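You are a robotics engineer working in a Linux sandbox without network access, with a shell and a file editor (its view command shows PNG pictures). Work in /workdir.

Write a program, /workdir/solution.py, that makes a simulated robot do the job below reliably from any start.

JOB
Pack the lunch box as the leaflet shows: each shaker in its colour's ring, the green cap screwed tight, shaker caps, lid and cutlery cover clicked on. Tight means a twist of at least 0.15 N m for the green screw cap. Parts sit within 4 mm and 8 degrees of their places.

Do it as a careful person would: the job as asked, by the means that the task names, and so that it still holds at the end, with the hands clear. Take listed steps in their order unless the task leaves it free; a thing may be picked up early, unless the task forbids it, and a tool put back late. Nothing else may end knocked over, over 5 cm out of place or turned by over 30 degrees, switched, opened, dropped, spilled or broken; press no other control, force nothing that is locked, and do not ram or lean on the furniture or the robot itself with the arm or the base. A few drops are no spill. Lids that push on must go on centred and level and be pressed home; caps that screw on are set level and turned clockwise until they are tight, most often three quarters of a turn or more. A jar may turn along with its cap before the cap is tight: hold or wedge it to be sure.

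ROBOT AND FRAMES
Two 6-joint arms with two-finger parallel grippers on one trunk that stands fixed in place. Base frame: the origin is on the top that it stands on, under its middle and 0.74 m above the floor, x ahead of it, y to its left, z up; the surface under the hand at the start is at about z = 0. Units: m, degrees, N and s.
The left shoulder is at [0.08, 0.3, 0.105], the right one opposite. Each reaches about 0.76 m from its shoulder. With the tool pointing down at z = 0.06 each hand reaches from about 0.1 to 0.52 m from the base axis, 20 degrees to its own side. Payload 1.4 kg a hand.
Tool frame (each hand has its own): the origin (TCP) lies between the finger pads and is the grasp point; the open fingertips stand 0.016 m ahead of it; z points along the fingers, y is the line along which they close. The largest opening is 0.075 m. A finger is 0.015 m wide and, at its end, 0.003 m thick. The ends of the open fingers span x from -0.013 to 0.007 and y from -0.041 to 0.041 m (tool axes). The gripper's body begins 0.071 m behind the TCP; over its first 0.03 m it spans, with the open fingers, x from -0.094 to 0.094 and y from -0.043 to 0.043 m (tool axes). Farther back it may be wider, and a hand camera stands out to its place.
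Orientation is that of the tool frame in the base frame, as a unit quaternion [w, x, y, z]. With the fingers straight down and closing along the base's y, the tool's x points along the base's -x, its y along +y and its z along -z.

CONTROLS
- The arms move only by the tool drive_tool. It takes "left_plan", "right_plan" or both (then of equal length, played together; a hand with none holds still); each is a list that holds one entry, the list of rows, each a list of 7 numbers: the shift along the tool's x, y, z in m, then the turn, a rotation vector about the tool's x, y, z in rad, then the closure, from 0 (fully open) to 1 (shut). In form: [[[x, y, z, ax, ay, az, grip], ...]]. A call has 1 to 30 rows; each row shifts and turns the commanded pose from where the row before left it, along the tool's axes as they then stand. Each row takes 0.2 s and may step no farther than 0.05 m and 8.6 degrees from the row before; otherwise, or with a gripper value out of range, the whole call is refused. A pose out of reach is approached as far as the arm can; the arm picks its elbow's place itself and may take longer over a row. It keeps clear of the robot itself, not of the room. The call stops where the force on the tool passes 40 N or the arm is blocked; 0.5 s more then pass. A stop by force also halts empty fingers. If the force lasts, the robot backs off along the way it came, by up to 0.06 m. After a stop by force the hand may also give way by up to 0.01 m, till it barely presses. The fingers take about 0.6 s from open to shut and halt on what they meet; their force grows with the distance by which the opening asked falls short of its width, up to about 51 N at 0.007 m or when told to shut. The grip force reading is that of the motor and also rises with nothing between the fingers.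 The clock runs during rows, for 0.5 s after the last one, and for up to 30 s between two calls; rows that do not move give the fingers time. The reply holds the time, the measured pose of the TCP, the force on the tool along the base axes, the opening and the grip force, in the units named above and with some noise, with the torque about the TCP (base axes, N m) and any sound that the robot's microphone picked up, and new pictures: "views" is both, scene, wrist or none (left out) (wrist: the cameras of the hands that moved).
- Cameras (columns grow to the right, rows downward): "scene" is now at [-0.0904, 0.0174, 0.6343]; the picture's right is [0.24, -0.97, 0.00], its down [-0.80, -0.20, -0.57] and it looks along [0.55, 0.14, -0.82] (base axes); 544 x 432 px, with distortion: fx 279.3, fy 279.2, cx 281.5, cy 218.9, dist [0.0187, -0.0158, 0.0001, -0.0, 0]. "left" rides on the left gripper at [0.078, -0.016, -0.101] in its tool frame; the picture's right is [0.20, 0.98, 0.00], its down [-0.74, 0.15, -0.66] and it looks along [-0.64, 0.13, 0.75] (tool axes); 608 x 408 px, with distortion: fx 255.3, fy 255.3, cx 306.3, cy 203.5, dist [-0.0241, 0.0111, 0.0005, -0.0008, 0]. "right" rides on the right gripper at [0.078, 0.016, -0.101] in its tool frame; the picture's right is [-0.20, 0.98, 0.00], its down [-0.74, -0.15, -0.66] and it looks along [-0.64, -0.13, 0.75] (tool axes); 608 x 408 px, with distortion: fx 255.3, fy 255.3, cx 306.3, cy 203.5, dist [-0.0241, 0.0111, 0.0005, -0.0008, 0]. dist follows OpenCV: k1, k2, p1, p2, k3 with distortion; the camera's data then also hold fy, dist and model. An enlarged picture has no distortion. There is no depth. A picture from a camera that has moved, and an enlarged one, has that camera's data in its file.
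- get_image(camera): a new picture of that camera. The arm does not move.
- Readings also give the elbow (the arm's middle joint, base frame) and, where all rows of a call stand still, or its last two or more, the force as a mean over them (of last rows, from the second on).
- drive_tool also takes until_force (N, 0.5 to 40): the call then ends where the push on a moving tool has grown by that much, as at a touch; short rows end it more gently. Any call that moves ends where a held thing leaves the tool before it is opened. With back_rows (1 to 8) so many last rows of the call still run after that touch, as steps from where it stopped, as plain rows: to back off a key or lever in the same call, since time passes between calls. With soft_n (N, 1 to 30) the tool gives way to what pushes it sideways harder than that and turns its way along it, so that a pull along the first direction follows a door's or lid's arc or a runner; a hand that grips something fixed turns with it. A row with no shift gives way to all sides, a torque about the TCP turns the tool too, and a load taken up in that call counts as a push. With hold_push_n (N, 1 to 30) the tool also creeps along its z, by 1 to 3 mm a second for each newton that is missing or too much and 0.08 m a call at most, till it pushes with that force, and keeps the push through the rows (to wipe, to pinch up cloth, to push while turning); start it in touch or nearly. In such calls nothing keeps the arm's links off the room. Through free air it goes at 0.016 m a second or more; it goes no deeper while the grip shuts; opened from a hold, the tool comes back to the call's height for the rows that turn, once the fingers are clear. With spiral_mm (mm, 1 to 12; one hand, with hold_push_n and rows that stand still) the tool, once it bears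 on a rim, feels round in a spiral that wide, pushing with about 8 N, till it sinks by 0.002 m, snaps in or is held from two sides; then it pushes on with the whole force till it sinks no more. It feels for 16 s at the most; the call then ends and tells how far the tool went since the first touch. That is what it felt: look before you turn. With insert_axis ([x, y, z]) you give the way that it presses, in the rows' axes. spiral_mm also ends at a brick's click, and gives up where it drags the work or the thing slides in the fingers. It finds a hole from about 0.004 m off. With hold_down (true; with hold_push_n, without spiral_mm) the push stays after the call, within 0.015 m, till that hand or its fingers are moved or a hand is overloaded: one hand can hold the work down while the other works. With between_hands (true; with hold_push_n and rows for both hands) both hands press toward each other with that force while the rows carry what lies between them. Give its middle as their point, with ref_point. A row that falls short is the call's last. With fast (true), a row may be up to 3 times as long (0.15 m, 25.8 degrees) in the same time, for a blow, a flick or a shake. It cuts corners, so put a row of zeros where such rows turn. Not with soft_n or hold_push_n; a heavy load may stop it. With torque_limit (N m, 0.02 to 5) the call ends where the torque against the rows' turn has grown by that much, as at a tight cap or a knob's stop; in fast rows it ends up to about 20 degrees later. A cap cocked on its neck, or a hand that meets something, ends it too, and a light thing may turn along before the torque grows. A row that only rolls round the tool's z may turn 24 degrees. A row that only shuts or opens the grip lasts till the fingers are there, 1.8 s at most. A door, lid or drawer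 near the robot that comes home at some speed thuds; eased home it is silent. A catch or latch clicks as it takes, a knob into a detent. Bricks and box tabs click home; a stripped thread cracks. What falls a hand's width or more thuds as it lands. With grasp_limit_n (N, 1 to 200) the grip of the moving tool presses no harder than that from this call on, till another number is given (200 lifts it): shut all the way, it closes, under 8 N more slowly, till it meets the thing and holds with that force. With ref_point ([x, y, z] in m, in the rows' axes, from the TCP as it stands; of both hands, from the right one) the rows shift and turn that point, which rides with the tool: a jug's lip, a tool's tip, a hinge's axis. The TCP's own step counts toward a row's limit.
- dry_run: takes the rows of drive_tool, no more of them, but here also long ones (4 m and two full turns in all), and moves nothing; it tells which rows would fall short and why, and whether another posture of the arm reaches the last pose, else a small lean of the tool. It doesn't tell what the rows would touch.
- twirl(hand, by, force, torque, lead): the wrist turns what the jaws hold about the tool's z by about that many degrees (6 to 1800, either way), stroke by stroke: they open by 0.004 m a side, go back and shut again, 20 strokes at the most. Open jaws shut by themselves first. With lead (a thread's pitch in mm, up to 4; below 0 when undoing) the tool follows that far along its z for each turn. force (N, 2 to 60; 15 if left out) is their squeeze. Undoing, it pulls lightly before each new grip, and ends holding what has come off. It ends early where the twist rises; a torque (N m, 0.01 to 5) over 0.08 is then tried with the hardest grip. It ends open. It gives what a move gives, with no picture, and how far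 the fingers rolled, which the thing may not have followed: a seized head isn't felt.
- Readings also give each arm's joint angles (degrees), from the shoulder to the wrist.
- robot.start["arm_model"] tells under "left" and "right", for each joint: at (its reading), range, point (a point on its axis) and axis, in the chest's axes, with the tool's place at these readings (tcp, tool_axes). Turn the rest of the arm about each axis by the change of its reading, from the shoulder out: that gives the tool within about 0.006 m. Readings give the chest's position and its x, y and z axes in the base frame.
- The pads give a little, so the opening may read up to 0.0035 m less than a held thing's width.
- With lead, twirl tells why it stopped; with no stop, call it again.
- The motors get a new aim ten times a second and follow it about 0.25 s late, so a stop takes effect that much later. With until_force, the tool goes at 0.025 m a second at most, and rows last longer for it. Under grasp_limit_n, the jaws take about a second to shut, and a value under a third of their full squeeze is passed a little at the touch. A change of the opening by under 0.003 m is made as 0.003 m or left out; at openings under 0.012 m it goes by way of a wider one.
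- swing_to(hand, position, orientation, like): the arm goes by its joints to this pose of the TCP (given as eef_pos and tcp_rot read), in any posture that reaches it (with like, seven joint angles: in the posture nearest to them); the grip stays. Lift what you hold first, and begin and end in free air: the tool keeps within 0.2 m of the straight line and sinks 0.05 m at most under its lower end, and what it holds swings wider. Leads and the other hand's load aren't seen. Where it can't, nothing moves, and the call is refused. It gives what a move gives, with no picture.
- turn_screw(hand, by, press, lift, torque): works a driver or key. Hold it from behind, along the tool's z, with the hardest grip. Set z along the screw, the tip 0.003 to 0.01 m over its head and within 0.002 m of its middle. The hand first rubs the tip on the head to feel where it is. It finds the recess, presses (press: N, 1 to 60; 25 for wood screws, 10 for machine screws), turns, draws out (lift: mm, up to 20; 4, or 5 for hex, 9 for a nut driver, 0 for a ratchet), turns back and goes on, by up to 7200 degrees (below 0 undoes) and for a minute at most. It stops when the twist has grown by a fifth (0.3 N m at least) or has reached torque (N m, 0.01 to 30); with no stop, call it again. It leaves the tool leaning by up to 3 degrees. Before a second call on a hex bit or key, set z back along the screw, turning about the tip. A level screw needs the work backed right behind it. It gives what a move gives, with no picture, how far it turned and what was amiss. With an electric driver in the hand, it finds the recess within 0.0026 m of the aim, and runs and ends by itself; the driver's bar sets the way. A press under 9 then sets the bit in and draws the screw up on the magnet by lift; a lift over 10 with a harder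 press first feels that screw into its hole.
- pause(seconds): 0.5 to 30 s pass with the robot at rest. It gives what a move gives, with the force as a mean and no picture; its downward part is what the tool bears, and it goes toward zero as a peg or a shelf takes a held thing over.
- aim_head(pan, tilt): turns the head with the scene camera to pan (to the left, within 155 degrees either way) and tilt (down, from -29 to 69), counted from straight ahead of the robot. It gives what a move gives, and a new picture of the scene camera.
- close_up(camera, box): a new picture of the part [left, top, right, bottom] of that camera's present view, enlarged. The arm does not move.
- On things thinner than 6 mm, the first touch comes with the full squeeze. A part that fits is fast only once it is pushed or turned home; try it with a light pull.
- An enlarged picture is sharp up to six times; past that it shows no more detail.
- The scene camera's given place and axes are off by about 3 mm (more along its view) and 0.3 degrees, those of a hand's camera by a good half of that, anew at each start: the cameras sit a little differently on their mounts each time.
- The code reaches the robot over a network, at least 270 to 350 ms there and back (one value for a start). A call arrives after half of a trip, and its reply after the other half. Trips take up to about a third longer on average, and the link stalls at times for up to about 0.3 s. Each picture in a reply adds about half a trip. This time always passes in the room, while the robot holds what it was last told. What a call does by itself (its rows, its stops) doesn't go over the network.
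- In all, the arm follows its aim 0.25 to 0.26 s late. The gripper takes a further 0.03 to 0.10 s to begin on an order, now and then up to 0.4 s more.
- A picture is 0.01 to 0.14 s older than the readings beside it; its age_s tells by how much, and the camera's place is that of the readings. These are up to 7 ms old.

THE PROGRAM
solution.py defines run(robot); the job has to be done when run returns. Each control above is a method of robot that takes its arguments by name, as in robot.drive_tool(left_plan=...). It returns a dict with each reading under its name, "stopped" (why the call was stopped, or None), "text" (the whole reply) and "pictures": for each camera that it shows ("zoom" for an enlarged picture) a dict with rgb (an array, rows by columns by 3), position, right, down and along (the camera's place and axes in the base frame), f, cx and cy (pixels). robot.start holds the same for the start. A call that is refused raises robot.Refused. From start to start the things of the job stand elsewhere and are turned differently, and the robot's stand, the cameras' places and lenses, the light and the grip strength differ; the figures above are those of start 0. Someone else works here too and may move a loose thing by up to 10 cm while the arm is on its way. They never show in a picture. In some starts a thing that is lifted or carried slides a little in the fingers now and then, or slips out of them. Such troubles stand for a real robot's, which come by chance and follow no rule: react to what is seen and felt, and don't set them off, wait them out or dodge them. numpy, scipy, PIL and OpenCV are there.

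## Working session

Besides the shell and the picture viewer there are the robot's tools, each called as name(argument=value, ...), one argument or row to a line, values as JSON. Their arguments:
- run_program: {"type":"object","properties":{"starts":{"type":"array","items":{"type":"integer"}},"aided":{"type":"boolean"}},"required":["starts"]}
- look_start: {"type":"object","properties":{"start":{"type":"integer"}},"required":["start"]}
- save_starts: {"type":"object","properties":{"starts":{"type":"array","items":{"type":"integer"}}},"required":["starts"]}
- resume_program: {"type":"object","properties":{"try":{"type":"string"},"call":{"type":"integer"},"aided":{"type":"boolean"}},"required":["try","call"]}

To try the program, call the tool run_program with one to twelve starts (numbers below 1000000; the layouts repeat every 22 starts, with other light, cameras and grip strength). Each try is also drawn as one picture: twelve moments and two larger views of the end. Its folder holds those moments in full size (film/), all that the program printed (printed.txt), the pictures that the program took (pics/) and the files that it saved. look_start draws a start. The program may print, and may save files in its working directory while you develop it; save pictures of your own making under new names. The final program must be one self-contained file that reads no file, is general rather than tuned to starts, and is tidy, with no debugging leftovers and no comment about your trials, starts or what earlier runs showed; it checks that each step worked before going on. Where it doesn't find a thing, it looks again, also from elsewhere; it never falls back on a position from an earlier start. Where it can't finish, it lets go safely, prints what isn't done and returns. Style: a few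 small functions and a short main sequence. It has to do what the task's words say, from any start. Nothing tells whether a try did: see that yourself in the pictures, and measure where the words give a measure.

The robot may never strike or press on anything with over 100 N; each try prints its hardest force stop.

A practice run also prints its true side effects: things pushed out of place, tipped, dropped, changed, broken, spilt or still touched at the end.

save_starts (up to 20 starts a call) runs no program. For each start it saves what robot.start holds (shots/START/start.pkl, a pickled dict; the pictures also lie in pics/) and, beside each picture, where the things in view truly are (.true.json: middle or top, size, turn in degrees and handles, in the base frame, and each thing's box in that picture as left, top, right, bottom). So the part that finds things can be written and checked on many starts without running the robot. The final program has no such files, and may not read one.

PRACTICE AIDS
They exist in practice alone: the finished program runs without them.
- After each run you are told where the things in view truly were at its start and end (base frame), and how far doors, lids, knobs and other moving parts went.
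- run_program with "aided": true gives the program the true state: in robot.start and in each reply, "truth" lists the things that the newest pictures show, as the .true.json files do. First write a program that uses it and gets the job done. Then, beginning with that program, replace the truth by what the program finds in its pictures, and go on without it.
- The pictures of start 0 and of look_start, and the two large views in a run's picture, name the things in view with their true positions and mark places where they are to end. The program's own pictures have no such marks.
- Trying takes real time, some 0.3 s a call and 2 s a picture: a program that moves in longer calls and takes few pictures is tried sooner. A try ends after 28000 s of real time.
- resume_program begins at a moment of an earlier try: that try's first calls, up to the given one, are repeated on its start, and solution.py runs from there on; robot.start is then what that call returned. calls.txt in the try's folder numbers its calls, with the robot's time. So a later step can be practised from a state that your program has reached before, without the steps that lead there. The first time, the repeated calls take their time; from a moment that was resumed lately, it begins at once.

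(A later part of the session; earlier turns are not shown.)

```bash
cd /workdir; cat > tmp/kin0.py <<'EOF'
import numpy as np, pickle
from scipy.spatial.transform import Rotation as Rot
def zero_model(m, chest):
    at=np.radians(m['at']); P=np.array(m['point'],float); A=np.array(m['axis'],float)
    tcp=np.array(m['tcp'],float); R=np.array(m['tool_axes'],float).T
    ref=np.radians([0,0,0,90,90,90,0])
    for j in range(7):
        if j==2: continue
        Rj=Rot.from_rotvec(A[j]/np.linalg.norm(A[j])*(ref[j]-at[j])).as_matrix()
        for k in range(j+1,7):
            P[k]=P[j]+Rj@(P[k]-P[j]); A[k]=Rj@A[k]
        tcp=P[j]+Rj@(tcp-P[j]); R=Rj@R
    return P+chest,A,tcp+chest,R
np.set_printoptions(precision=4,suppress=True)
for s in (0,1,2,3):
    st=pickle.load(open(f'shots/{s}/start.pkl','rb'))
    for h in ('left','right'):
        P,A,t,R=zero_model(st['arm_model'][h],np.array(st['chest position']))
        print(s,h,st['chest position']);print(np.c_[P,A]);print(t);print(R)
    if s==1: break
for s in range(20):
    st=pickle.load(open(f'shots/{s}/start.pkl','rb'))
    print(s,st['chest position'],st['head pan, tilt'],st['pictures']['scene']['position'],st['pictures']['scene']['f'],st['pictures']['left']['f'],st['pictures']['scene']['rgb'].shape,st['pictures']['left']['rgb'].shape, st['left_eef_pos'], st['right_eef_pos'])
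EOF
python3 tmp/kin0.py
```

```text
0 left [-0.0, -0.0001, 0.1048]
[[ 0.06    0.2999  0.0639  0.      0.     -1.    ]
 [ 0.08    0.2999  0.1048  0.      1.      0.    ]
 [ 0.08    0.2999  0.1048  0.      0.      0.    ]
 [ 0.0799  0.2998  0.3689  0.      1.      0.    ]
 [ 0.325   0.2998  0.4288  0.      1.      0.    ]
 [ 0.3645  0.2999  0.3548  1.     -0.      0.    ]
 [ 0.325   0.2999  0.3195 -0.     -0.      1.    ]]
[0.281  0.2999 0.1885]
[[-1.     -0.      0.    ]
 [-0.0001  1.      0.    ]
 [-0.0001  0.     -1.    ]]
0 right [-0.0, -0.0001, 0.1048]
[[ 0.06   -0.3001  0.0639  0.      0.      1.    ]
 [ 0.08   -0.3001  0.1048 -0.0001  1.      0.    ]
 [ 0.08   -0.3001  0.1048  0.      0.      0.    ]
 [ 0.08   -0.3001  0.3688 -0.0001  1.     -0.    ]
 [ 0.325  -0.3001  0.4288 -0.0001  1.     -0.    ]
 [ 0.3645 -0.3001  0.3549 -1.     -0.0001 -0.    ]
 [ 0.325  -0.3001  0.3195  0.0001  0.     -1.    ]]
[ 0.281  -0.3001  0.1885]
[[-1.     -0.0001  0.0001]
 [-0.0001  1.      0.    ]
 [ 0.     -0.     -1.    ]]
1 left [-0.0002, -0.0002, 0.1052]
[[ 0.0598  0.2998  0.0643  0.      0.     -1.    ]
 [ 0.0798  0.2998  0.1052 -0.0001  1.      0.    ]
 [ 0.0798  0.2998  0.1052  0.      0.      0.    ]
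 [ 0.0798  0.2998  0.3692 -0.0001  1.     -0.    ]
 [ 0.3248  0.2998  0.4292 -0.0001  1.     -0.    ]
 [ 0.3643  0.2998  0.3552  1.      0.0001 -0.0001]
 [ 0.3248  0.2998  0.3199  0.0001 -0.      1.    ]]
[0.2808 0.2998 0.189 ]
[[-1.      0.     -0.0001]
 [ 0.      1.      0.    ]
 [ 0.      0.     -1.    ]]
1 right [-0.0002, -0.0002, 0.1052]
[[ 0.0598 -0.3002  0.0643  0.      0.      1.    ]
 [ 0.0798 -0.3002  0.1052  0.0001  1.      0.    ]
 [ 0.0798 -0.3002  0.1052  0.      0.      0.    ]
 [ 0.0797 -0.3001  0.3692  0.0001  1.      0.    ]
 [ 0.3247 -0.3002  0.4292  0.0001  1.      0.    ]
 [ 0.3643 -0.3002  0.3552 -1.      0.0001 -0.    ]
 [ 0.3248 -0.3002  0.3199  0.      0.0001 -1.0001]]
[ 0.2808 -0.3002  0.1889]
[[-1.     -0.      0.    ]
 [ 0.      1.      0.0001]
 [-0.      0.0001 -1.0001]]
0 [-0.0, -0.0001, 0.1048] [14.0, 55.3] [-0.0904  0.0174  0.6343] 279.3 255.3 (432, 544, 3) (408, 608, 3) [0.3956, 0.2943, 0.1174] [0.3979, -0.2955, 0.1248]
1 [-0.0002, -0.0002, 0.1052] [26.9, 57.9] [-0.0985  0.0312  0.631 ] 242.5 255.3 (432, 544, 3) (408, 608, 3) [0.398, 0.2945, 0.1246] [0.398, -0.2946, 0.1245]
2 [-0.0003, -0.0, 0.105] [14.3, 55.0] [-0.0901  0.0178  0.6346] 237.7 255.3 (432, 544, 3) (408, 608, 3) [0.3974, 0.2939, 0.1174] [0.3973, -0.2945, 0.1248]
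3 [0.0, -0.0002, 0.1051] [36.5, 53.5] [-0.1007  0.0438  0.6365] 278.3 255.3 (432, 544, 3) (408, 608, 3) [0.1883, 0.6293, 0.1109] [0.3983, -0.2952, 0.1248]
4 [0.0001, -0.0, 0.105] [-14.0, 56.1] [-0.0912 -0.0172  0.6332] 244.3 255.3 (432, 544, 3) (408, 608, 3) [0.398, 0.2936, 0.1165] [0.1643, -0.536, 0.124]
5 [0.0, -0.0001, 0.1051] [20.5, 57.3] [-0.0948  0.0244  0.6318] 289.3 255.3 (432, 544, 3) (408, 608, 3) [0.3974, 0.2945, 0.1167] [0.3981, -0.2943, 0.1246]
6 [-0.0001, 0.0001, 0.1051] [37.1, 55.9] [-0.1033  0.0429  0.6334] 233.4 255.3 (432, 544, 3) (408, 608, 3) [0.3977, 0.2944, 0.1215] [0.3982, -0.2949, 0.1251]
7 [0.0001, 0.0001, 0.1051] [21.0, 55.8] [-0.0934  0.0255  0.6337] 258.7 255.3 (432, 544, 3) (408, 608, 3) [0.3973, 0.2941, 0.1174] [0.3982, -0.2946, 0.1254]
8 [-0.0, 0.0001, 0.1051] [7.3, 58.0] [-0.0917  0.0088  0.6309] 271.7 255.3 (432, 544, 3) (408, 608, 3) [0.3979, 0.2949, 0.117] [0.3977, -0.2946, 0.1248]
9 [-0.0, -0.0001, 0.105] [25.9, 59.5] [-0.0995  0.0294  0.6292] 255.2 255.3 (432, 544, 3) (408, 608, 3) [0.3975, 0.2937, 0.1166] [0.3974, -0.294, 0.1244]
10 [0.0, 0.0, 0.105] [27.2, 60.0] [-0.1007  0.0305  0.6285] 229.3 255.3 (432, 544, 3) (408, 608, 3) [0.3975, 0.2944, 0.1268] [0.3981, -0.2944, 0.125]
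11 [0.0002, -0.0002, 0.1048] [15.8, 56.5] [-0.0922  0.0192  0.6328] 232.4 255.3 (432, 544, 3) (408, 608, 3) [0.3974, 0.2938, 0.1172] [0.3982, -0.2946, 0.1249]
12 [0.0002, -0.0001, 0.1049] [29.8, 59.8] [-0.102   0.0332  0.6287] 249.5 255.3 (432, 544, 3) (408, 608, 3) [0.3974, 0.2935, 0.1174] [0.3971, -0.2942, 0.1249]
13 [-0.0, -0.0001, 0.105] [37.3, 53.4] [-0.1013  0.0447  0.6367] 276.0 255.3 (432, 544, 3) (408, 608, 3) [0.3984, 0.2944, 0.1199] [0.3985, -0.295, 0.1264]
14 [-0.0, 0.0, 0.1051] [37.3, 63.9] [-0.1106  0.0376  0.6242] 258.9 255.3 (432, 544, 3) (408, 608, 3) [0.3984, 0.2942, 0.1233] [0.3954, -0.2948, 0.1279]
15 [-0.0001, 0.0001, 0.105] [33.5, 62.1] [-0.1064  0.0355  0.6262] 231.1 255.3 (432, 544, 3) (408, 608, 3) [0.3973, 0.2946, 0.1176] [0.3979, -0.294, 0.1254]
16 [-0.0001, -0.0002, 0.1052] [43.3, 62.5] [-0.1136  0.0438  0.6257] 251.6 255.3 (432, 544, 3) (408, 608, 3) [0.3977, 0.294, 0.1177] [0.3975, -0.2939, 0.1253]
17 [0.0001, -0.0001, 0.105] [35.5, 61.8] [-0.1074  0.0375  0.6265] 250.4 255.3 (432, 544, 3) (408, 608, 3) [0.3973, 0.2939, 0.1303] [0.3973, -0.2942, 0.1268]
18 [0.0002, 0.0001, 0.105] [23.5, 66.7] [-0.1064  0.0232  0.6212] 233.9 255.3 (432, 544, 3) (408, 608, 3) [0.3976, 0.2933, 0.1181] [0.3975, -0.2941, 0.1249]
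19 [-0.0001, 0.0001, 0.105] [17.6, 61.4] [-0.098   0.0196  0.627 ] 274.6 255.3 (432, 544, 3) (408, 608, 3) [0.3967, 0.2943, 0.1166] [0.3974, -0.2943, 0.1245]
```

```bash
cd /workdir; python3 -c "
from PIL import Image
for k in range(2):
    W=Image.new('RGB',(544*3,432*3))
    for i in range(9):
        W.paste(Image.open(f'shots/{k*9+i+2}/pics/000_scene.png'),(544*(i%3),432*(i//3)))
    W.save(f'tmp/m{k}.png')
"
```

```text
(no output)
```

View /workdir/tmp/m0.png

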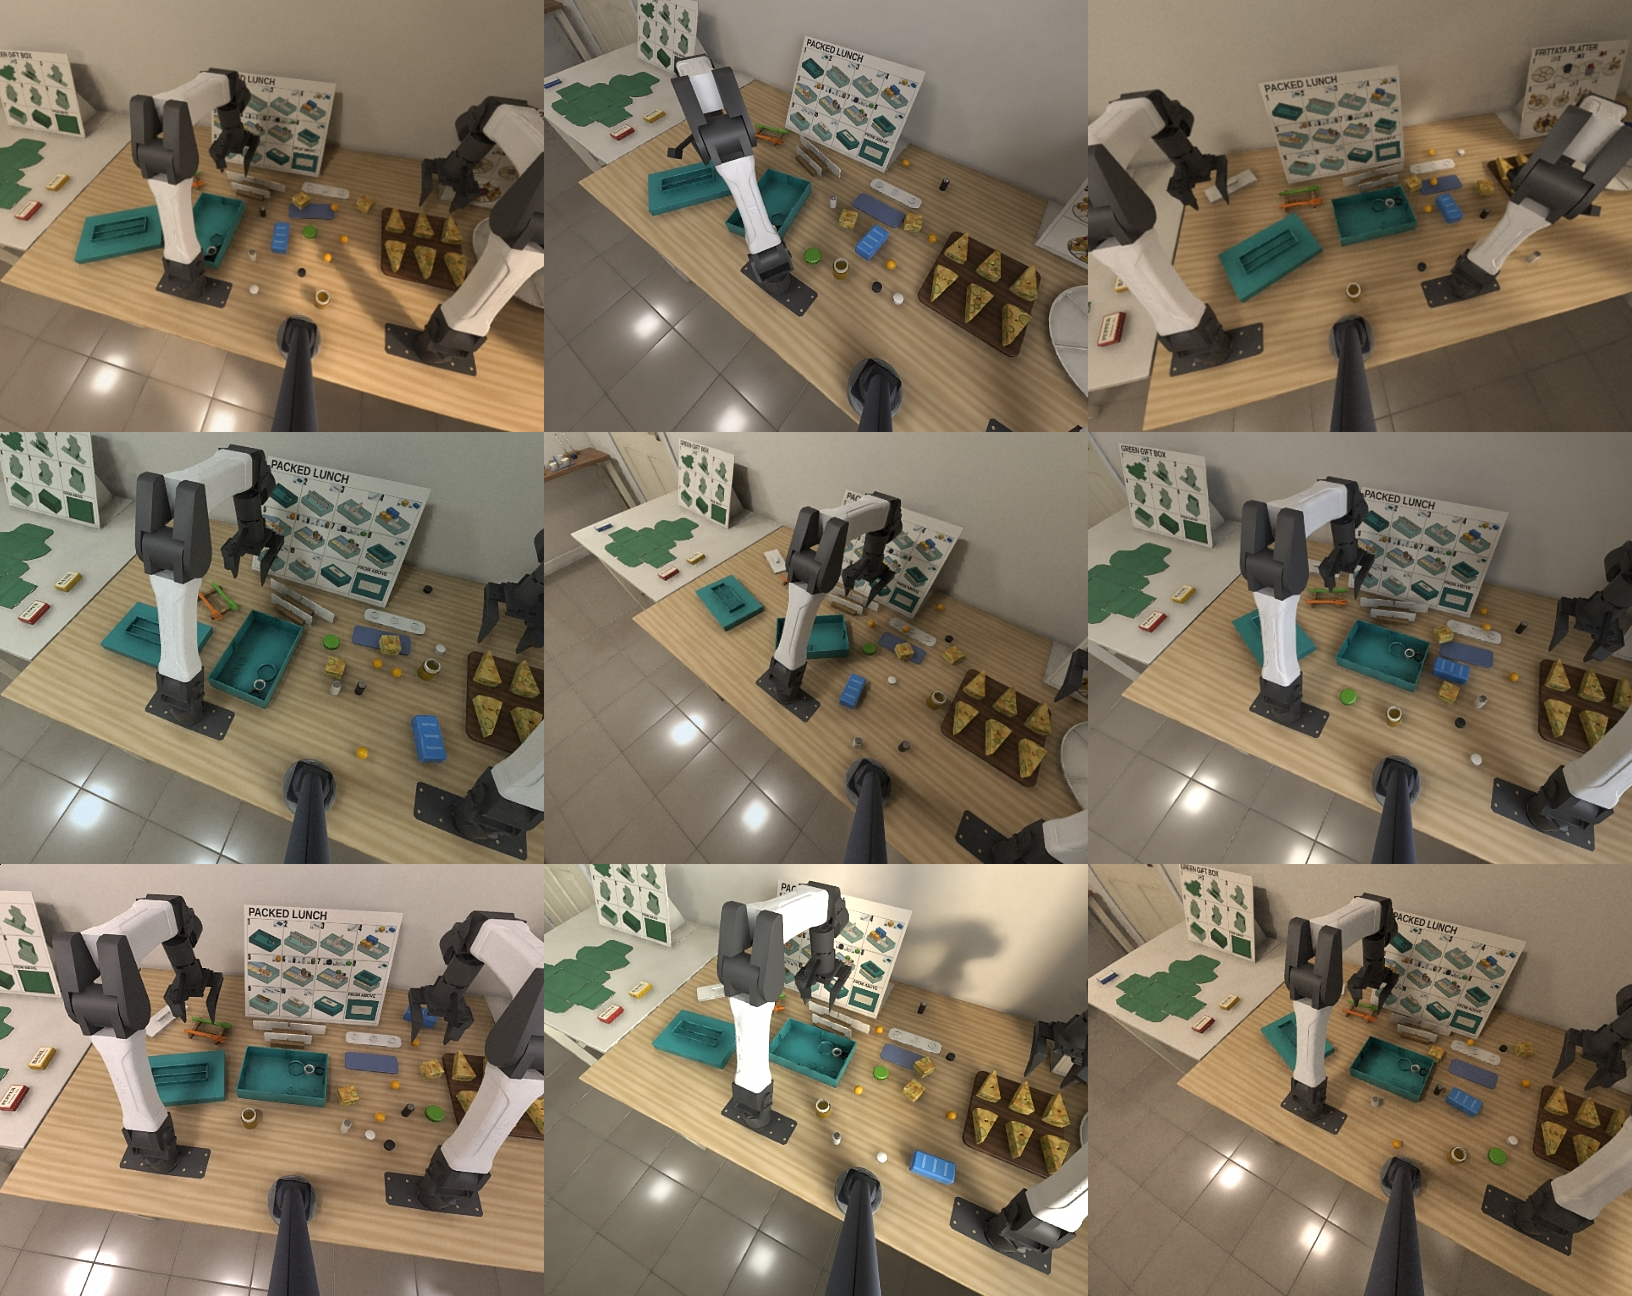

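```bash
cd /workdir; mkdir -p dev; cat > dev/kin.py <<'EOF'
import numpy as np
from scipy.spatial.transform import Rotation as Rot
SIDE = {'left': 1.0, 'right': -1.0}
LOW = np.array([-148, -88, 2, -88, 2, -118.0]); HIGH = np.array([173, 118, 175, 88, 178, 118.0])
DOWN = np.diag([-1.0, 1.0, -1.0])
def rx(a): return Rot.from_euler('x', a, degrees=True).as_matrix()
def ry(a): return Rot.from_euler('y', a, degrees=True).as_matrix()
def rz(a): return Rot.from_euler('z', a, degrees=True).as_matrix()
def fk(hand, q):
    s = SIDE[hand]
    R = rz(-s*q[0]); p = np.array([0.06, 0.3*s, 0.105]) + R@[0.02,0,0]; pts=[p]
    R = R@ry(q[1]); p = p+R@[0,0,0.264]; pts.append(p)
    R = R@ry(q[2]-90); p = p+R@[0.245,0,0.06]; pts.append(p)
    R = R@ry(q[3]-90); p = p+R@[0,0,-0.074]; pts.append(p)
    R = R@rx(s*(q[4]-90))@rz(s*q[5])@DOWN
    return p+R@[0.044,0,0.1663], R, pts
def ik(hand, p, R):
    s = SIDE[hand]
    w = p - R@[0.044,0,0.1663] - [0.06,0.3*s,0.105]
    yaw = np.degrees(np.arctan2(w[1], w[0]))
    pitch, side, roll = Rot.from_matrix(rz(-yaw)@R@DOWN).as_euler('YXZ', degrees=True)
    r, _, z = rz(-yaw)@w - ry(pitch)@[0,0,-0.074] - [0.02,0,0]
    a, b, d = 0.264, np.hypot(0.245,0.06), np.hypot(r,z)
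    if d >= a+b: return None
    q1 = np.degrees(np.arctan2(r,z) - np.arccos(np.clip((a*a+d*d-b*b)/(2*a*d),-1,1)))
    q2 = np.degrees(np.arccos(np.clip((d*d-a*a-b*b)/(2*a*b),-1,1)) + np.arctan2(0.06,0.245))
    return np.array([-s*yaw, q1, q2, pitch+180-q1-q2, 90+s*side, s*roll])
def quat(R):
    x,y,z,w = Rot.from_matrix(R).as_quat(); return [w,x,y,z]
def mat(q): return Rot.from_quat([q[1],q[2],q[3],q[0]]).as_matrix()
if __name__=='__main__':
    import pickle
    np.set_printoptions(precision=4,suppress=True)
    for s in (0,3,4):
        st=pickle.load(open(f'/workdir/shots/{s}/start.pkl','rb'))
        for h in SIDE:
            q=np.delete(st[h+'_joint angles'],2)
            p,R,_=fk(h,q); print(p,st[h+'_eef_pos'],np.array(quat(R)),st[h+'_tcp_rot'],q,ik(h,p,R))
    for tilt in (-15,0,10,20,30,45,60):
        print('tilt',tilt)
        for z in (0.015,0.05,0.08,0.11,0.15,0.2):
            ok=[r for r in np.arange(0.0,0.8,0.005) if (q:=ik('left',np.array([0.06+r,0.3,z]),ry(-tilt)@DOWN)) is not None and (q>LOW).all() and (q<HIGH).all()]
            print('   z',z, (round(min(ok),3),round(max(ok),3)) if ok else None)
EOF
python3 dev/kin.py
cat > solution.py <<'EOF'
import numpy as np, os, time, sys
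sys.path.insert(0,'/workdir/dev')
from kin import *
def run(robot):
    p,R,_=fk('left',[-70,-10,70,70,90,0])
    t=time.time()
    r = robot.swing_to(hand='left', position=list(p), orientation=quat(R))
    print(p,r['text'],time.time()-t)
    r = robot.aim_head(pan=18, tilt=35)
    print(r['text'],time.time()-t)
    p = r['pictures']['scene']
    def px(P):
        d=np.array(P)-p['position']
        return p['cx']+p['f']*d@p['right']/(d@p['along']), p['cy']+p['f']*d@p['down']/(d@p['along'])
    u,v=px([0.58,0.26,0.15])
    print(u,v)
    r=robot.close_up(camera='scene', box=[int(u-90),int(v-72),int(u+90),int(v+72)])
    print(r['text'], {k:(v if k!='rgb' else v.shape) for k,v in r['pictures']['zoom'].items()},time.time()-t)
    for du in (-40,40):
        for dv in (-32,32):
            r=robot.close_up(camera='scene', box=[int(u+du-45),int(v+dv-36),int(u+du+45),int(v+dv+36)])
    r = robot.aim_head(pan=25, tilt=58)
    print(r.get('truth'),time.time()-t)
EOF
```

```text
[0.3953 0.2942 0.1173] [0.3956, 0.2943, 0.1174] [-0.0062 -0.0009  1.     -0.0052] [-0.005, -0.001, 1.0, -0.005] [ 0.6 24.7 76.3 79.7 89.4  0.7] [ 0.6 24.7 76.3 79.7 89.4  0.7]
[ 0.3977 -0.2954  0.1249] [0.3979, -0.2955, 0.1248] [-0.0044 -0.0087  0.9999  0.0061] [-0.004, -0.009, 1.0, 0.006] [ 0.5 25.2 73.8 81.5 89.3 -0.5] [ 0.5 25.2 73.8 81.5 89.3 -0.5]
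[0.1884 0.6295 0.111 ] [0.1883, 0.6293, 0.1109] [-0.0034 -0.007   1.      0.0028] [-0.003, -0.007, 1.0, 0.003] [-62.2  22.2  81.2  76.5  90.5 -61.4] [-62.2  22.2  81.2  76.5  90.5 -61.4]
[ 0.3981 -0.2955  0.1246] [0.3983, -0.2952, 0.1248] [-0.0053 -0.0035  1.      0.0043] [-0.004, -0.003, 1.0, 0.004] [ 0.5 25.4 73.6 81.6 89.5  0.1] [ 0.5 25.4 73.6 81.6 89.5  0.1]
[0.3982 0.2934 0.1166] [0.398, 0.2936, 0.1165] [-0.001  -0.0026  1.     -0.007 ] [-0.001, -0.003, 1.0, -0.007] [ 0.6 24.8 76.2 79.1 89.2  0.9] [ 0.6 24.8 76.2 79.1 89.2  0.9]
[ 0.1647 -0.5357  0.1238] [0.1643, -0.536, 0.124] [-0.0079  0.0043  1.      0.0042] [-0.008, 0.004, 1.0, 0.004] [-57.5   2.3 102.7  75.9  90.5 -57. ] [-57.5   2.3 102.7  75.9  90.5 -57. ]
tilt -15
   z 0.015 (np.float64(0.0), np.float64(0.385))
   z 0.05 (np.float64(0.0), np.float64(0.36))
   z 0.08 (np.float64(0.01), np.float64(0.325))
   z 0.11 (np.float64(0.06), np.float64(0.275))
   z 0.15 None
   z 0.2 None
tilt 0
   z 0.015 (np.float64(0.0), np.float64(0.465))
   z 0.05 (np.float64(0.0), np.float64(0.45))
   z 0.08 (np.float64(0.02), np.float64(0.425))
   z 0.11 (np.float64(0.045), np.float64(0.4))
   z 0.15 (np.float64(0.105), np.float64(0.345))
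   z 0.2 None
tilt 10
   z 0.015 (np.float64(0.0), np.float64(0.51))
   z 0.05 (np.float64(0.01), np.float64(0.495))
   z 0.08 (np.float64(0.025), np.float64(0.48))
   z 0.11 (np.float64(0.04), np.float64(0.465))
   z 0.15 (np.float64(0.08), np.float64(0.425))
   z 0.2 (np.float64(0.16), np.float64(0.345))
tilt 20
   z 0.015 (np.float64(0.02), np.float64(0.55))
   z 0.05 (np.float64(0.02), np.float64(0.54))
   z 0.08 (np.float64(0.025), np.float64(0.525))
   z 0.11 (np.float64(0.04), np.float64(0.51))
   z 0.15 (np.float64(0.065), np.float64(0.49))
   z 0.2 (np.float64(0.11), np.float64(0.44))
tilt 30
   z 0.015 (np.float64(0.055), np.float64(0.595))
   z 0.05 (np.float64(0.05), np.float64(0.585))
   z 0.08 (np.float64(0.05), np.float64(0.575))
   z 0.11 (np.float64(0.05), np.float64(0.56))
   z 0.15 (np.float64(0.05), np.float64(0.535))
   z 0.2 (np.float64(0.08), np.float64(0.5))
tilt 45
   z 0.015 (np.float64(0.13), np.float64(0.66))
   z 0.05 (np.float64(0.11), np.float64(0.65))
   z 0.08 (np.float64(0.09), np.float64(0.64))
   z 0.11 (np.float64(0.09), np.float64(0.63))
   z 0.15 (np.float64(0.09), np.float64(0.61))
   z 0.2 (np.float64(0.09), np.float64(0.58))
tilt 60
   z 0.015 (np.float64(0.26), np.float64(0.715))
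   z 0.05 (np.float64(0.18), np.float64(0.71))
   z 0.08 (np.float64(0.165), np.float64(0.7))
   z 0.11 (np.float64(0.145), np.float64(0.695))
   z 0.15 (np.float64(0.125), np.float64(0.68))
   z 0.2 (np.float64(0.125), np.float64(0.655))
```

run_program(
  starts=[0],
  aided=true,
)

```text
start 0: the program ran to its end; ended at 9 s after 8 calls; force stops 0; side effects: none; picture: runs/004_start0/film.png
truly, at the start (base frame, m): lunch box middle [0.305, 0.249, 0.021], turned -97.0 degrees; long divider middle [0.486, 0.246, 0.024], turned -85.0 degrees; short divider middle [0.442, 0.242, 0.024], turned -85.0 degrees; ice pack middle [0.428, -0.124, 0.018], turned -92.0 degrees; frittata square middle [0.173, 0.139, 0.015], turned 85.0 degrees; frittata square middle [0.542, -0.154, 0.015], turned -13.0 degrees; orange tomato middle [0.558, -0.073, 0.012], turned -99.0 degrees; orange tomato middle [0.595, -0.019, 0.012], turned -143.0 degrees; orange tomato middle [0.414, 0.068, 0.018], turned 116.0 degrees; dressing pot middle [0.128, -0.135, 0.022], turned -170.0 degrees; salt shaker middle [0.121, 0.18, 0.022], turned -119.0 degrees; pepper shaker middle [0.278, 0.008, 0.022], turned 177.0 degrees; travel fork middle [0.421, 0.471, 0.016], turned -118.0 degrees; travel spoon middle [0.468, 0.446, 0.016], turned -118.0 degrees; green screw cap middle [0.248, -0.052, 0.008], turned 171.0 degrees; white shaker cap middle [0.099, 0.098, 0.006], turned -153.0 degrees
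truly, at the end (base frame, m): lunch box middle [0.305, 0.249, 0.021], turned -97.0 degrees; long divider middle [0.486, 0.246, 0.024], turned -85.0 degrees; short divider middle [0.442, 0.242, 0.024], turned -85.0 degrees; ice pack middle [0.428, -0.124, 0.018], turned -92.0 degrees; frittata square middle [0.173, 0.139, 0.015], turned 85.0 degrees; frittata square middle [0.542, -0.154, 0.015], turned -13.0 degrees; orange tomato middle [0.558, -0.073, 0.012], turned -99.0 degrees; orange tomato middle [0.595, -0.019, 0.012], turned -143.0 degrees; orange tomato middle [0.414, 0.068, 0.018], turned 116.0 degrees; dressing pot middle [0.128, -0.135, 0.022], turned -170.0 degrees; salt shaker middle [0.121, 0.18, 0.022], turned -119.0 degrees; pepper shaker middle [0.278, 0.008, 0.022], turned 177.0 degrees; travel fork middle [0.421, 0.471, 0.016], turned -118.0 degrees; travel spoon middle [0.468, 0.446, 0.016], turned -118.0 degrees; green screw cap middle [0.248, -0.052, 0.008], turned 171.0 degrees; white shaker cap middle [0.099, 0.098, 0.006], turned -153.0 degrees
': array([-0.5467, -0.1763, -0.8185]), 'along': array([ 0.779 ,  0.2512, -0.5744]), 'f': 844.8, 'cx': 294.5, 'cy': 199.0, 'age_s': 0.087, 'rgb': (435, 544, 3)} 3.3534014225006104
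[{'name': 'lunch box', 'centre': [0.305, 0.249, 0.021], 'size': [0.226, 0.146, 0.042], 'yaw': -97.0, 'tilt': 0, 'foot_top_z': [0.0, 0.042]}, {'name': 'long divider', 'centre': [0.486, 0.246, 0.024], 'size': [0.219, 0.003, 0.036], 'yaw': -85.0, 'tilt': 0, 'foot_top_z': [0.006, 0.042]}, {'name': 'short divider', 'centre': [0.442, 0.242, 0.024], 'size': [0.139, 0.003, 0.036], 'yaw': -85.0, 'tilt': 0, 'foot_top_z': [0.006, 0.042]}, {'name': 'ice pack', 'centre': [0.428, -0.124, 0.018], 'size': [0.092, 0.046, 0.036], 'yaw': -92.0, 'tilt': 0, 'foot_top_z': [0.0, 0.036]}, {'name': 'frittata square', 'centre': [0.173, 0.139, 0.015], 'size': [0.043, 0.043, 0.03], 'yaw': 85.0, 'tilt': 0, 'foot_top_z': [0.0, 0.03]}, {'name': 'frittata square', 'centre': [0.542, -0.154, 0.015], 'size': [0.043, 0.043, 0.03], 'yaw': -13.0, 'tilt': 0, 'foot_top_z': [0.0, 0.03]}, {'name': 'orange tomato', 'centre': [0.558, -0.073, 0.012], 'size': [0.024, 0.024, 0.024], 'yaw': -99.0, 'tilt': 0, 'foot_top_z': [0.0, 0.024]}, {'name': 'orange tomato', 'centre': [0.595, -0.019, 0.012], 'size': [0.024, 0.024, 0.024], 'yaw': -143.0, 'tilt': 0, 'foot_top_z': [0.0, 0.024]}, {'name': 'orange tomato', 'centre': [0.414, 0.068, 0.018], 'size': [0.024, 0.024, 0.024], 'yaw': 116.0, 'tilt': 0, 'foot_top_z': [0.006, 0.03]}, {'name': 'dressing pot', 'centre': [0.128, -0.135, 0.022], 'size': [0.04, 0.04, 0.044], 'yaw': -170.0, 'tilt': 0, 'foot_top_z': [0.0, 0.044]}, {'name': 'salt shaker', 'centre': [0.121, 0.18, 0.022], 'size': [0.02, 0.02, 0.043], 'yaw': -119.0, 'tilt': 0, 'foot_top_z': [0.0, 0.043]}, {'name': 'pepper shaker', 'centre': [0.278, 0.008, 0.022], 'size': [0.02, 0.02, 0.043], 'yaw': 177.0, 'tilt': 0, 'foot_top_z': [0.0, 0.043]}, {'name': 'travel fork', 'centre': [0.421, 0.471, 0.016], 'size': [0.135, 0.02, 0.008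], 'yaw': -118.0, 'tilt': 0, 'foot_top_z': [0.012, 0.02]}, {'name': 'travel spoon', 'centre': [0.468, 0.446, 0.016], 'size': [0.135, 0.02, 0.008], 'yaw': -118.0, 'tilt': 0, 'foot_top_z': [0.012, 0.02]}, {'name': 'green screw cap', 'centre': [0.248, -0.052, 0.008], 'size': [0.043, 0.043, 0.015], 'yaw': 171.0, 'tilt': 0, 'foot_top_z': [0.0, 0.015]}, {'name': 'white shaker cap', 'centre': [0.099, 0.098, 0.006], 'size': [0.024, 0.024, 0.012], 'yaw': -153.0, 'tilt': 0, 'foot_top_z': [0.0, 0.012]}] 7.386708974838257
```

```bash
cd /workdir; ls runs/004_start0 runs/004_start0/pics; cat runs/004_start0/calls.txt; head -c 1800 runs/004_start0/printed.txt; python3 -c "
from PIL import Image
import glob
f=sorted(glob.glob('runs/004_start0/pics/*zoom*.png'));print(f)
W=Image.new('RGB',(544*2,436*2))
for i,g in enumerate(f[1:5]): W.paste(Image.open(g),(544*(i//2),436*(i%2)))
W.resize((1632,1308),Image.LANCZOS).save('tmp/a.png')
"
```

```text
runs/004_start0:
calls.txt
film
film.png
pics
printed.txt
solution.py

runs/004_start0/pics:
000_left.json
000_left.png
000_right.json
000_right.png
000_scene.json
000_scene.png
002_scene.json
002_scene.png
003_zoom.json
003_zoom.png
004_zoom.json
004_zoom.png
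005_zoom.json
005_zoom.png
006_zoom.json
006_zoom.png
007_zoom.json
007_zoom.png
008_scene.json
008_scene.png
1 1.8 s swing_to
2 3.4 s aim_head
3 4.0 s close_up
4 4.6 s close_up
5 5.2 s close_up
6 5.8 s close_up
7 6.4 s close_up
8 8.3 s aim_head
[0.16675507 0.59330713 0.35128295] time: 1.8
left_eef_pos: [0.1653, 0.5897, 0.3448]
left_tcp_rot: [0.329, -0.528, 0.745, 0.243]
left_contact_force: [0.1, -1.2, -0.9]
left_moment: [-0.01, 0.01, 0.02]
left_opening: 0.075
left_grasp_force: 0.0
left_joint angles: [-69.1, -10.0, 0.0, 70.7, 71.0, 91.9, 0.6]
left_elbow: [0.0509, 0.2759, 0.3649]
right_eef_pos: [0.398, -0.2952, 0.1248]
right_tcp_rot: [-0.004, -0.009, 1.0, 0.006]
right_contact_force: [0.6, 0.5, -1.4]
right_moment: [-0.02, -0.01, -0.01]
right_opening: 0.075
right_grasp_force: 0.0
right_joint angles: [0.5, 25.2, 0.0, 73.8, 81.5, 89.3, -0.5]
right_elbow: [0.1929, -0.2989, 0.3439]
chest position: [-0.0, -0.0001, 0.1048]
chest axes: [[1.0, 0.0001, 0.0], [-0.0001, 1.0, 0.0], [0.0, 0.0, 1.0]]
head pan, tilt: [14.0, 55.3] 1.2542085647583008
time: 3.4
left_eef_pos: [0.166, 0.5904, 0.3451]
left_tcp_rot: [0.335, -0.527, 0.744, 0.237]
left_contact_force: [0.0, -0.4, 0.2]
left_moment: [-0.07, 0.0, 0.07]
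left_opening: 0.075
left_grasp_force: 0.1
left_joint angles: [-69.6, -10.0, 0.0, 70.7, 70.9, 90.8, 0.7]
left_elbow: [0.0509, 0.2759, 0.3649]
right_eef_pos: [0.398, -0.2952, 0.1248]
right_tcp_rot: [-0.004, -0.009, 1.0, 0.006]
right_contact_force: [0.0, -1.0, -0.6]
right_moment: [-0.02, 0.0, 0.02]
right_opening: 0.075
right_grasp_force: 0.1
right_joint angles: [0.5, 25.2, 0.0, 73.8, 81.5, 89.3, -0.5]
right_elbow: [0.1929, -0.2989, 0.3439]
chest position: [-0.0, -0.0001, 0.1048]
chest axes: [[1.0, 0.0, 0.0], [0.0, 1.0, 0.0], [0.0, 0.0, 1.0]]
head pan, tilt: [17.9, 35.1] 2.661141872406006
274.9317829364006 225.29257997510152
3.02 times; it has an f, cx and cy of its own {'position': array([-0.0763,  0.027 ,  0.6628]), 'right': array([ 0.3069, -0.9517,  0.    ]), 'down': array([-0.5467, -0.1763, -0.8185]), 'along': array([ 0.779 , ['runs/004_start0/pics/003_zoom.png', 'runs/004_start0/pics/004_zoom.png', 'runs/004_start0/pics/005_zoom.png', 'runs/004_start0/pics/006_zoom.png', 'runs/004_start0/pics/007_zoom.png']
```

View /workdir/tmp/a.png

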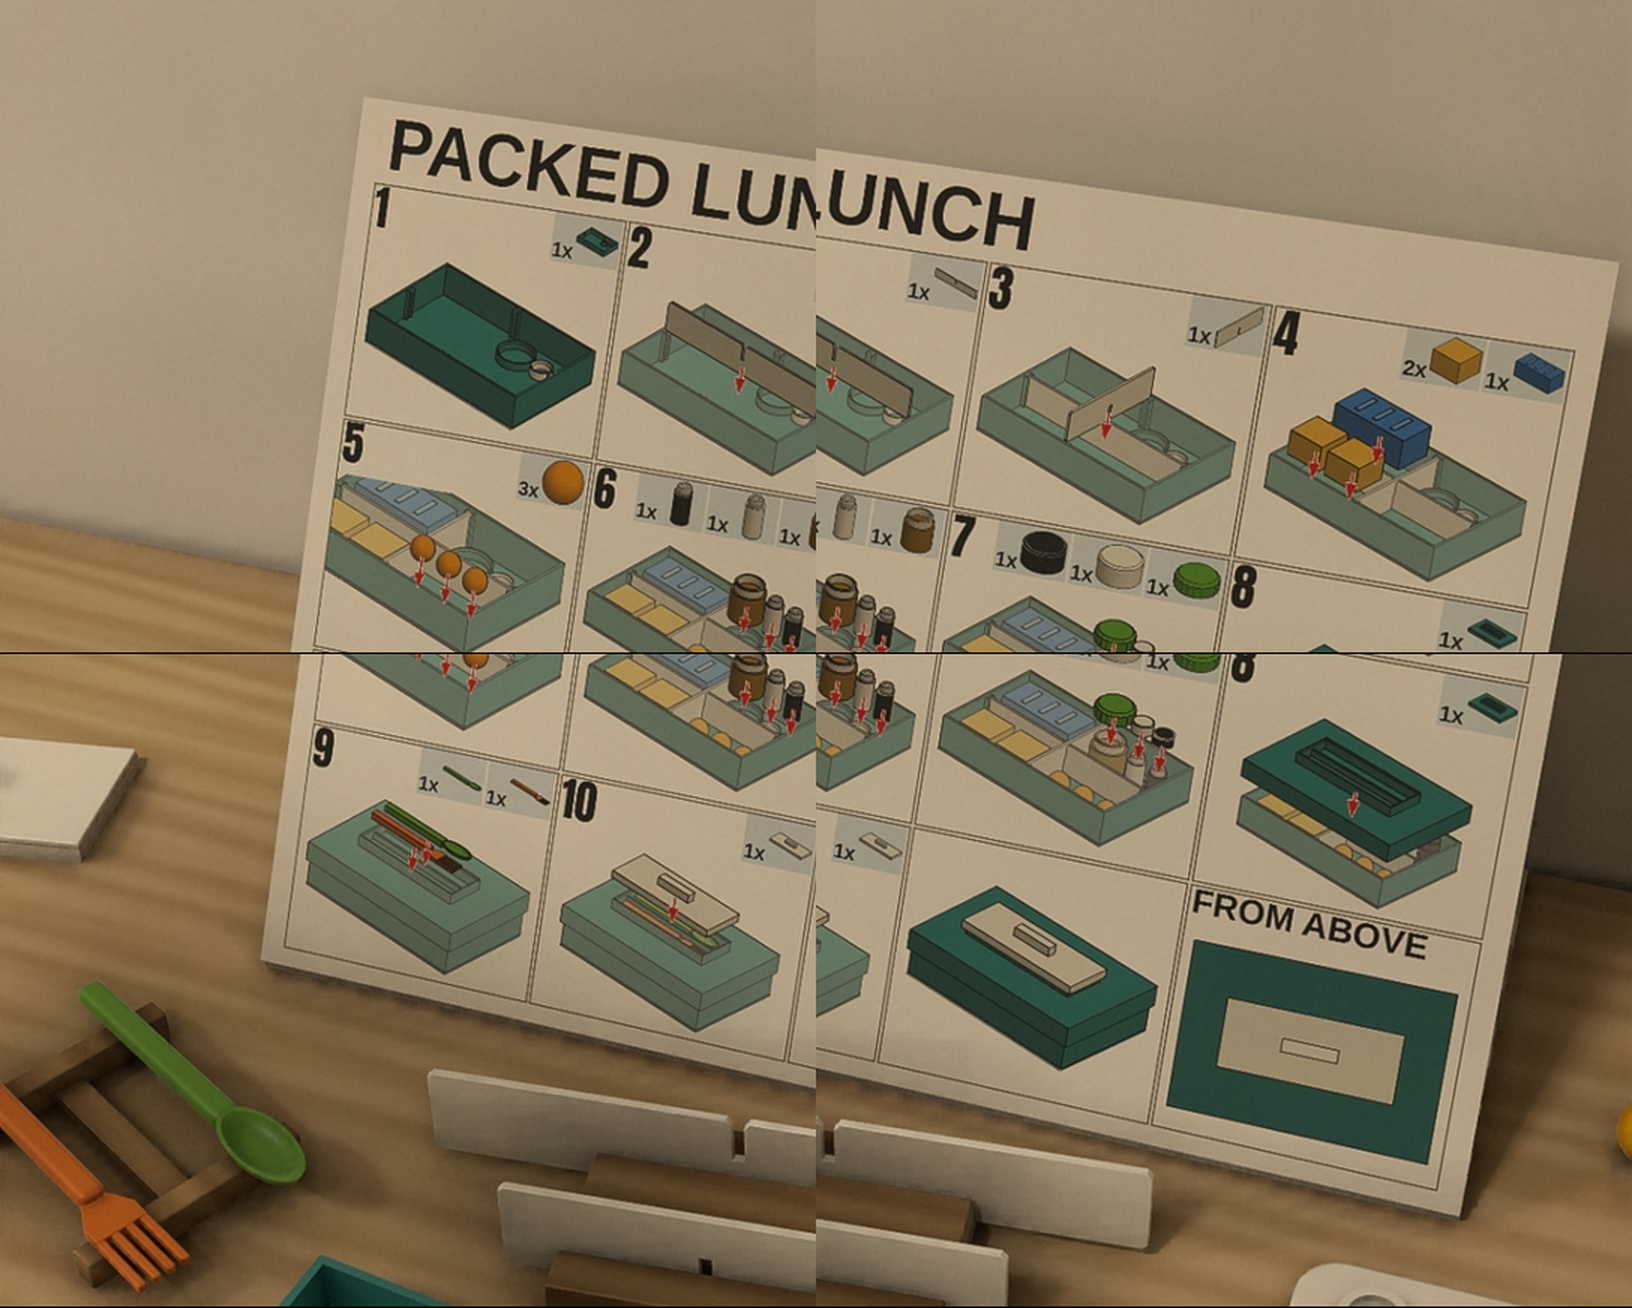

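```bash
cd /workdir; cat > dev/util.py <<'EOF'
import numpy as np, pickle, cv2
from kin import *
def proj(p, P):
    d=np.atleast_2d(np.asarray(P,float))-p['position']
    z=d@p['along']; x=d@p['right']/z; y=d@p['down']/z
    if 'dist' in p:
        k1,k2,p1,p2,k3=p['dist']; r2=x*x+y*y; f=1+k1*r2+k2*r2*r2
        x,y=x*f+2*p1*x*y+p2*(r2+2*x*x), y*f+p1*(r2+2*y*y)+2*p2*x*y
    return np.c_[p['cx']+p['f']*x, p['cy']+p.get('fy',p['f'])*y]
def zoom_at(robot,cam,p,P,z=6):
    H,W=p['rgb'].shape[:2]; u,v=proj(p,P)[0]; w,h=W/z/2,H/z/2
    u=np.clip(u,w,W-w); v=np.clip(v,h,H-h)
    return robot.close_up(camera=cam,box=[int(u-w),int(v-h),int(u+w),int(v+h)])
def swing(robot,hand,p,R):
    return robot.swing_to(hand=hand, position=[float(x) for x in p], orientation=[float(x) for x in quat(R)])
def cam_pose(hand,P,dist,az,el,tilt_roll=0):
    pass
EOF
cat > solution.py <<'EOF'
import numpy as np, os, time, sys
sys.path.insert(0,'/workdir/dev')
from util import *
def run(robot):
    log=[]
    swing(robot,'left',*fk('left',[-100,-30,90,70,90,0])[:2])
    r = robot.aim_head(pan=25, tilt=55); p=r['pictures']['scene']
    for P in ([.305,.249,.02],[.305,.19,.02],[.305,.31,.02],[.25,.5,.02],[.5,.62,.01],[.44,.46,.01],[.46,.245,.02],[.27,-.02,.01],[.12,.14,.01],[.128,-.135,.02],[.4,-.12,.01]):
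        log.append(zoom_at(robot,'scene',p,P))
    # wrist views
    for (x,y,z,yaw,tilt) in ((.33,.2,.08,0,10),(.30,.17,.08,-60,0),(.30,.30,.08,60,0),(.28,.01,.06,-50,30),(.25,-.05,.06,-60,35),(.12,.12,.07,-70,10),(.27,.52,.08,45,10),(.47,.6,.06,35,35),(.44,.46,.06,25,25)):
        r=swing(robot,'left',[x,y,z+.06],rz(yaw)@ry(-tilt)@DOWN) if ik('left',np.array([x,y,z+.06]),rz(yaw)@ry(-tilt)@DOWN)[3]<87 else None
        r=swing(robot,'left',[x,y,z],rz(yaw)@ry(-tilt)@DOWN)
        r=robot.get_image(camera='left'); log.append(r)
        log.append(zoom_at(robot,'left',r['pictures']['left'],[x,y,.02],2.5))
        if ik('left',np.array([x,y,z+.06]),rz(yaw)@ry(-tilt)@DOWN)[3]<87: swing(robot,'left',[x,y,z+.06],rz(yaw)@ry(-tilt)@DOWN)
    swing(robot,'left',*fk('left',[-100,-30,90,70,90,0])[:2])
    pickle.dump(log,open('log.pkl','wb'))
EOF
```

```text
(no output)
```

run_program(
  starts=[0],
  aided=true,
)

```text
start 0: the program ran to its end; ended at 61 s after 59 calls; force stops 0; side effects: none; picture: runs/005_start0/film.png
truly, at the start (base frame, m): lunch box middle [0.305, 0.249, 0.021], turned -97.0 degrees; long divider middle [0.486, 0.246, 0.024], turned -85.0 degrees; short divider middle [0.442, 0.242, 0.024], turned -85.0 degrees; ice pack middle [0.428, -0.124, 0.018], turned -92.0 degrees; frittata square middle [0.173, 0.139, 0.015], turned 85.0 degrees; frittata square middle [0.542, -0.154, 0.015], turned -13.0 degrees; orange tomato middle [0.558, -0.073, 0.012], turned -99.0 degrees; orange tomato middle [0.595, -0.019, 0.012], turned -143.0 degrees; orange tomato middle [0.414, 0.068, 0.018], turned 116.0 degrees; dressing pot middle [0.128, -0.135, 0.022], turned -170.0 degrees; salt shaker middle [0.121, 0.18, 0.022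], turned -119.0 degrees; pepper shaker middle [0.278, 0.008, 0.022], turned 177.0 degrees; travel fork middle [0.421, 0.471, 0.016], turned -118.0 degrees; travel spoon middle [0.468, 0.446, 0.016], turned -118.0 degrees; green screw cap middle [0.248, -0.052, 0.008], turned 171.0 degrees; white shaker cap middle [0.099, 0.098, 0.006], turned -153.0 degrees
truly, at the end (base frame, m): lunch box middle [0.305, 0.249, 0.021], turned -97.0 degrees; long divider middle [0.486, 0.246, 0.024], turned -85.0 degrees; short divider middle [0.442, 0.242, 0.024], turned -85.0 degrees; ice pack middle [0.428, -0.124, 0.018], turned -92.0 degrees; frittata square middle [0.173, 0.139, 0.015], turned 85.0 degrees; frittata square middle [0.542, -0.154, 0.015], turned -13.0 degrees; orange tomato middle [0.558, -0.073, 0.012], turned -99.0 degrees; orange tomato middle [0.595, -0.019, 0.012], turned -143.0 degrees; orange tomato middle [0.414, 0.068, 0.018], turned 116.0 degrees; dressing pot middle [0.128, -0.135, 0.022], turned -170.0 degrees; salt shaker middle [0.121, 0.18, 0.022], turned -119.0 degrees; pepper shaker middle [0.278, 0.008, 0.022], turned 177.0 degrees; travel fork middle [0.421, 0.471, 0.016], turned -118.0 degrees; travel spoon middle [0.468, 0.446, 0.016], turned -118.0 degrees; green screw cap middle [0.248, -0.052, 0.008], turned 171.0 degrees; white shaker cap middle [0.099, 0.098, 0.006], turned -153.0 degrees
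```

```bash
cd /workdir; cat > dev/mont.py <<'EOF'
import sys,cv2,numpy as np
def mont(ims,out,cols=3,scale=1.0,labels=None):
    ims=[cv2.imread(i)[:,:,::-1] if isinstance(i,str) else i for i in ims]
    h=max(i.shape[0] for i in ims); w=max(i.shape[1] for i in ims)
    rows=(len(ims)+cols-1)//cols
    W=np.zeros((rows*h,cols*w,3),np.uint8)
    for k,i in enumerate(ims):
        i=np.ascontiguousarray(i).copy()
        if labels: cv2.putText(i,str(labels[k]),(4,16),0,0.55,(255,255,0),1,cv2.LINE_AA)
        W[k//cols*h:k//cols*h+i.shape[0],k%cols*w:k%cols*w+i.shape[1]]=i
    if scale!=1: W=cv2.resize(W,None,fx=scale,fy=scale,interpolation=cv2.INTER_AREA if scale<1 else cv2.INTER_CUBIC)
    cv2.imwrite(out,W[:,:,::-1])
if __name__=='__main__':
    import os
    f=sys.argv[3:]
    mont(f,'/workdir/tmp/a.png',int(sys.argv[1]),float(sys.argv[2]),[os.path.basename(x)[:-4] for x in f])
EOF
ls runs/005_start0/pics/*zoom.png | tr '\n' ' ' | sed 's/runs.005_start0.pics.//g'; python3 dev/mont.py 3 1 $(ls runs/005_start0/pics/*zoom.png | head -9)
```

```text
003_zoom.png 004_zoom.png 005_zoom.png 006_zoom.png 007_zoom.png 008_zoom.png 009_zoom.png 010_zoom.png 011_zoom.png 013_zoom.png 014_zoom.png 019_zoom.png 025_zoom.png 031_zoom.png 037_zoom.png 043_zoom.png 049_zoom.png 055_zoom.png 061_zoom.png 066_zoom.png 
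```

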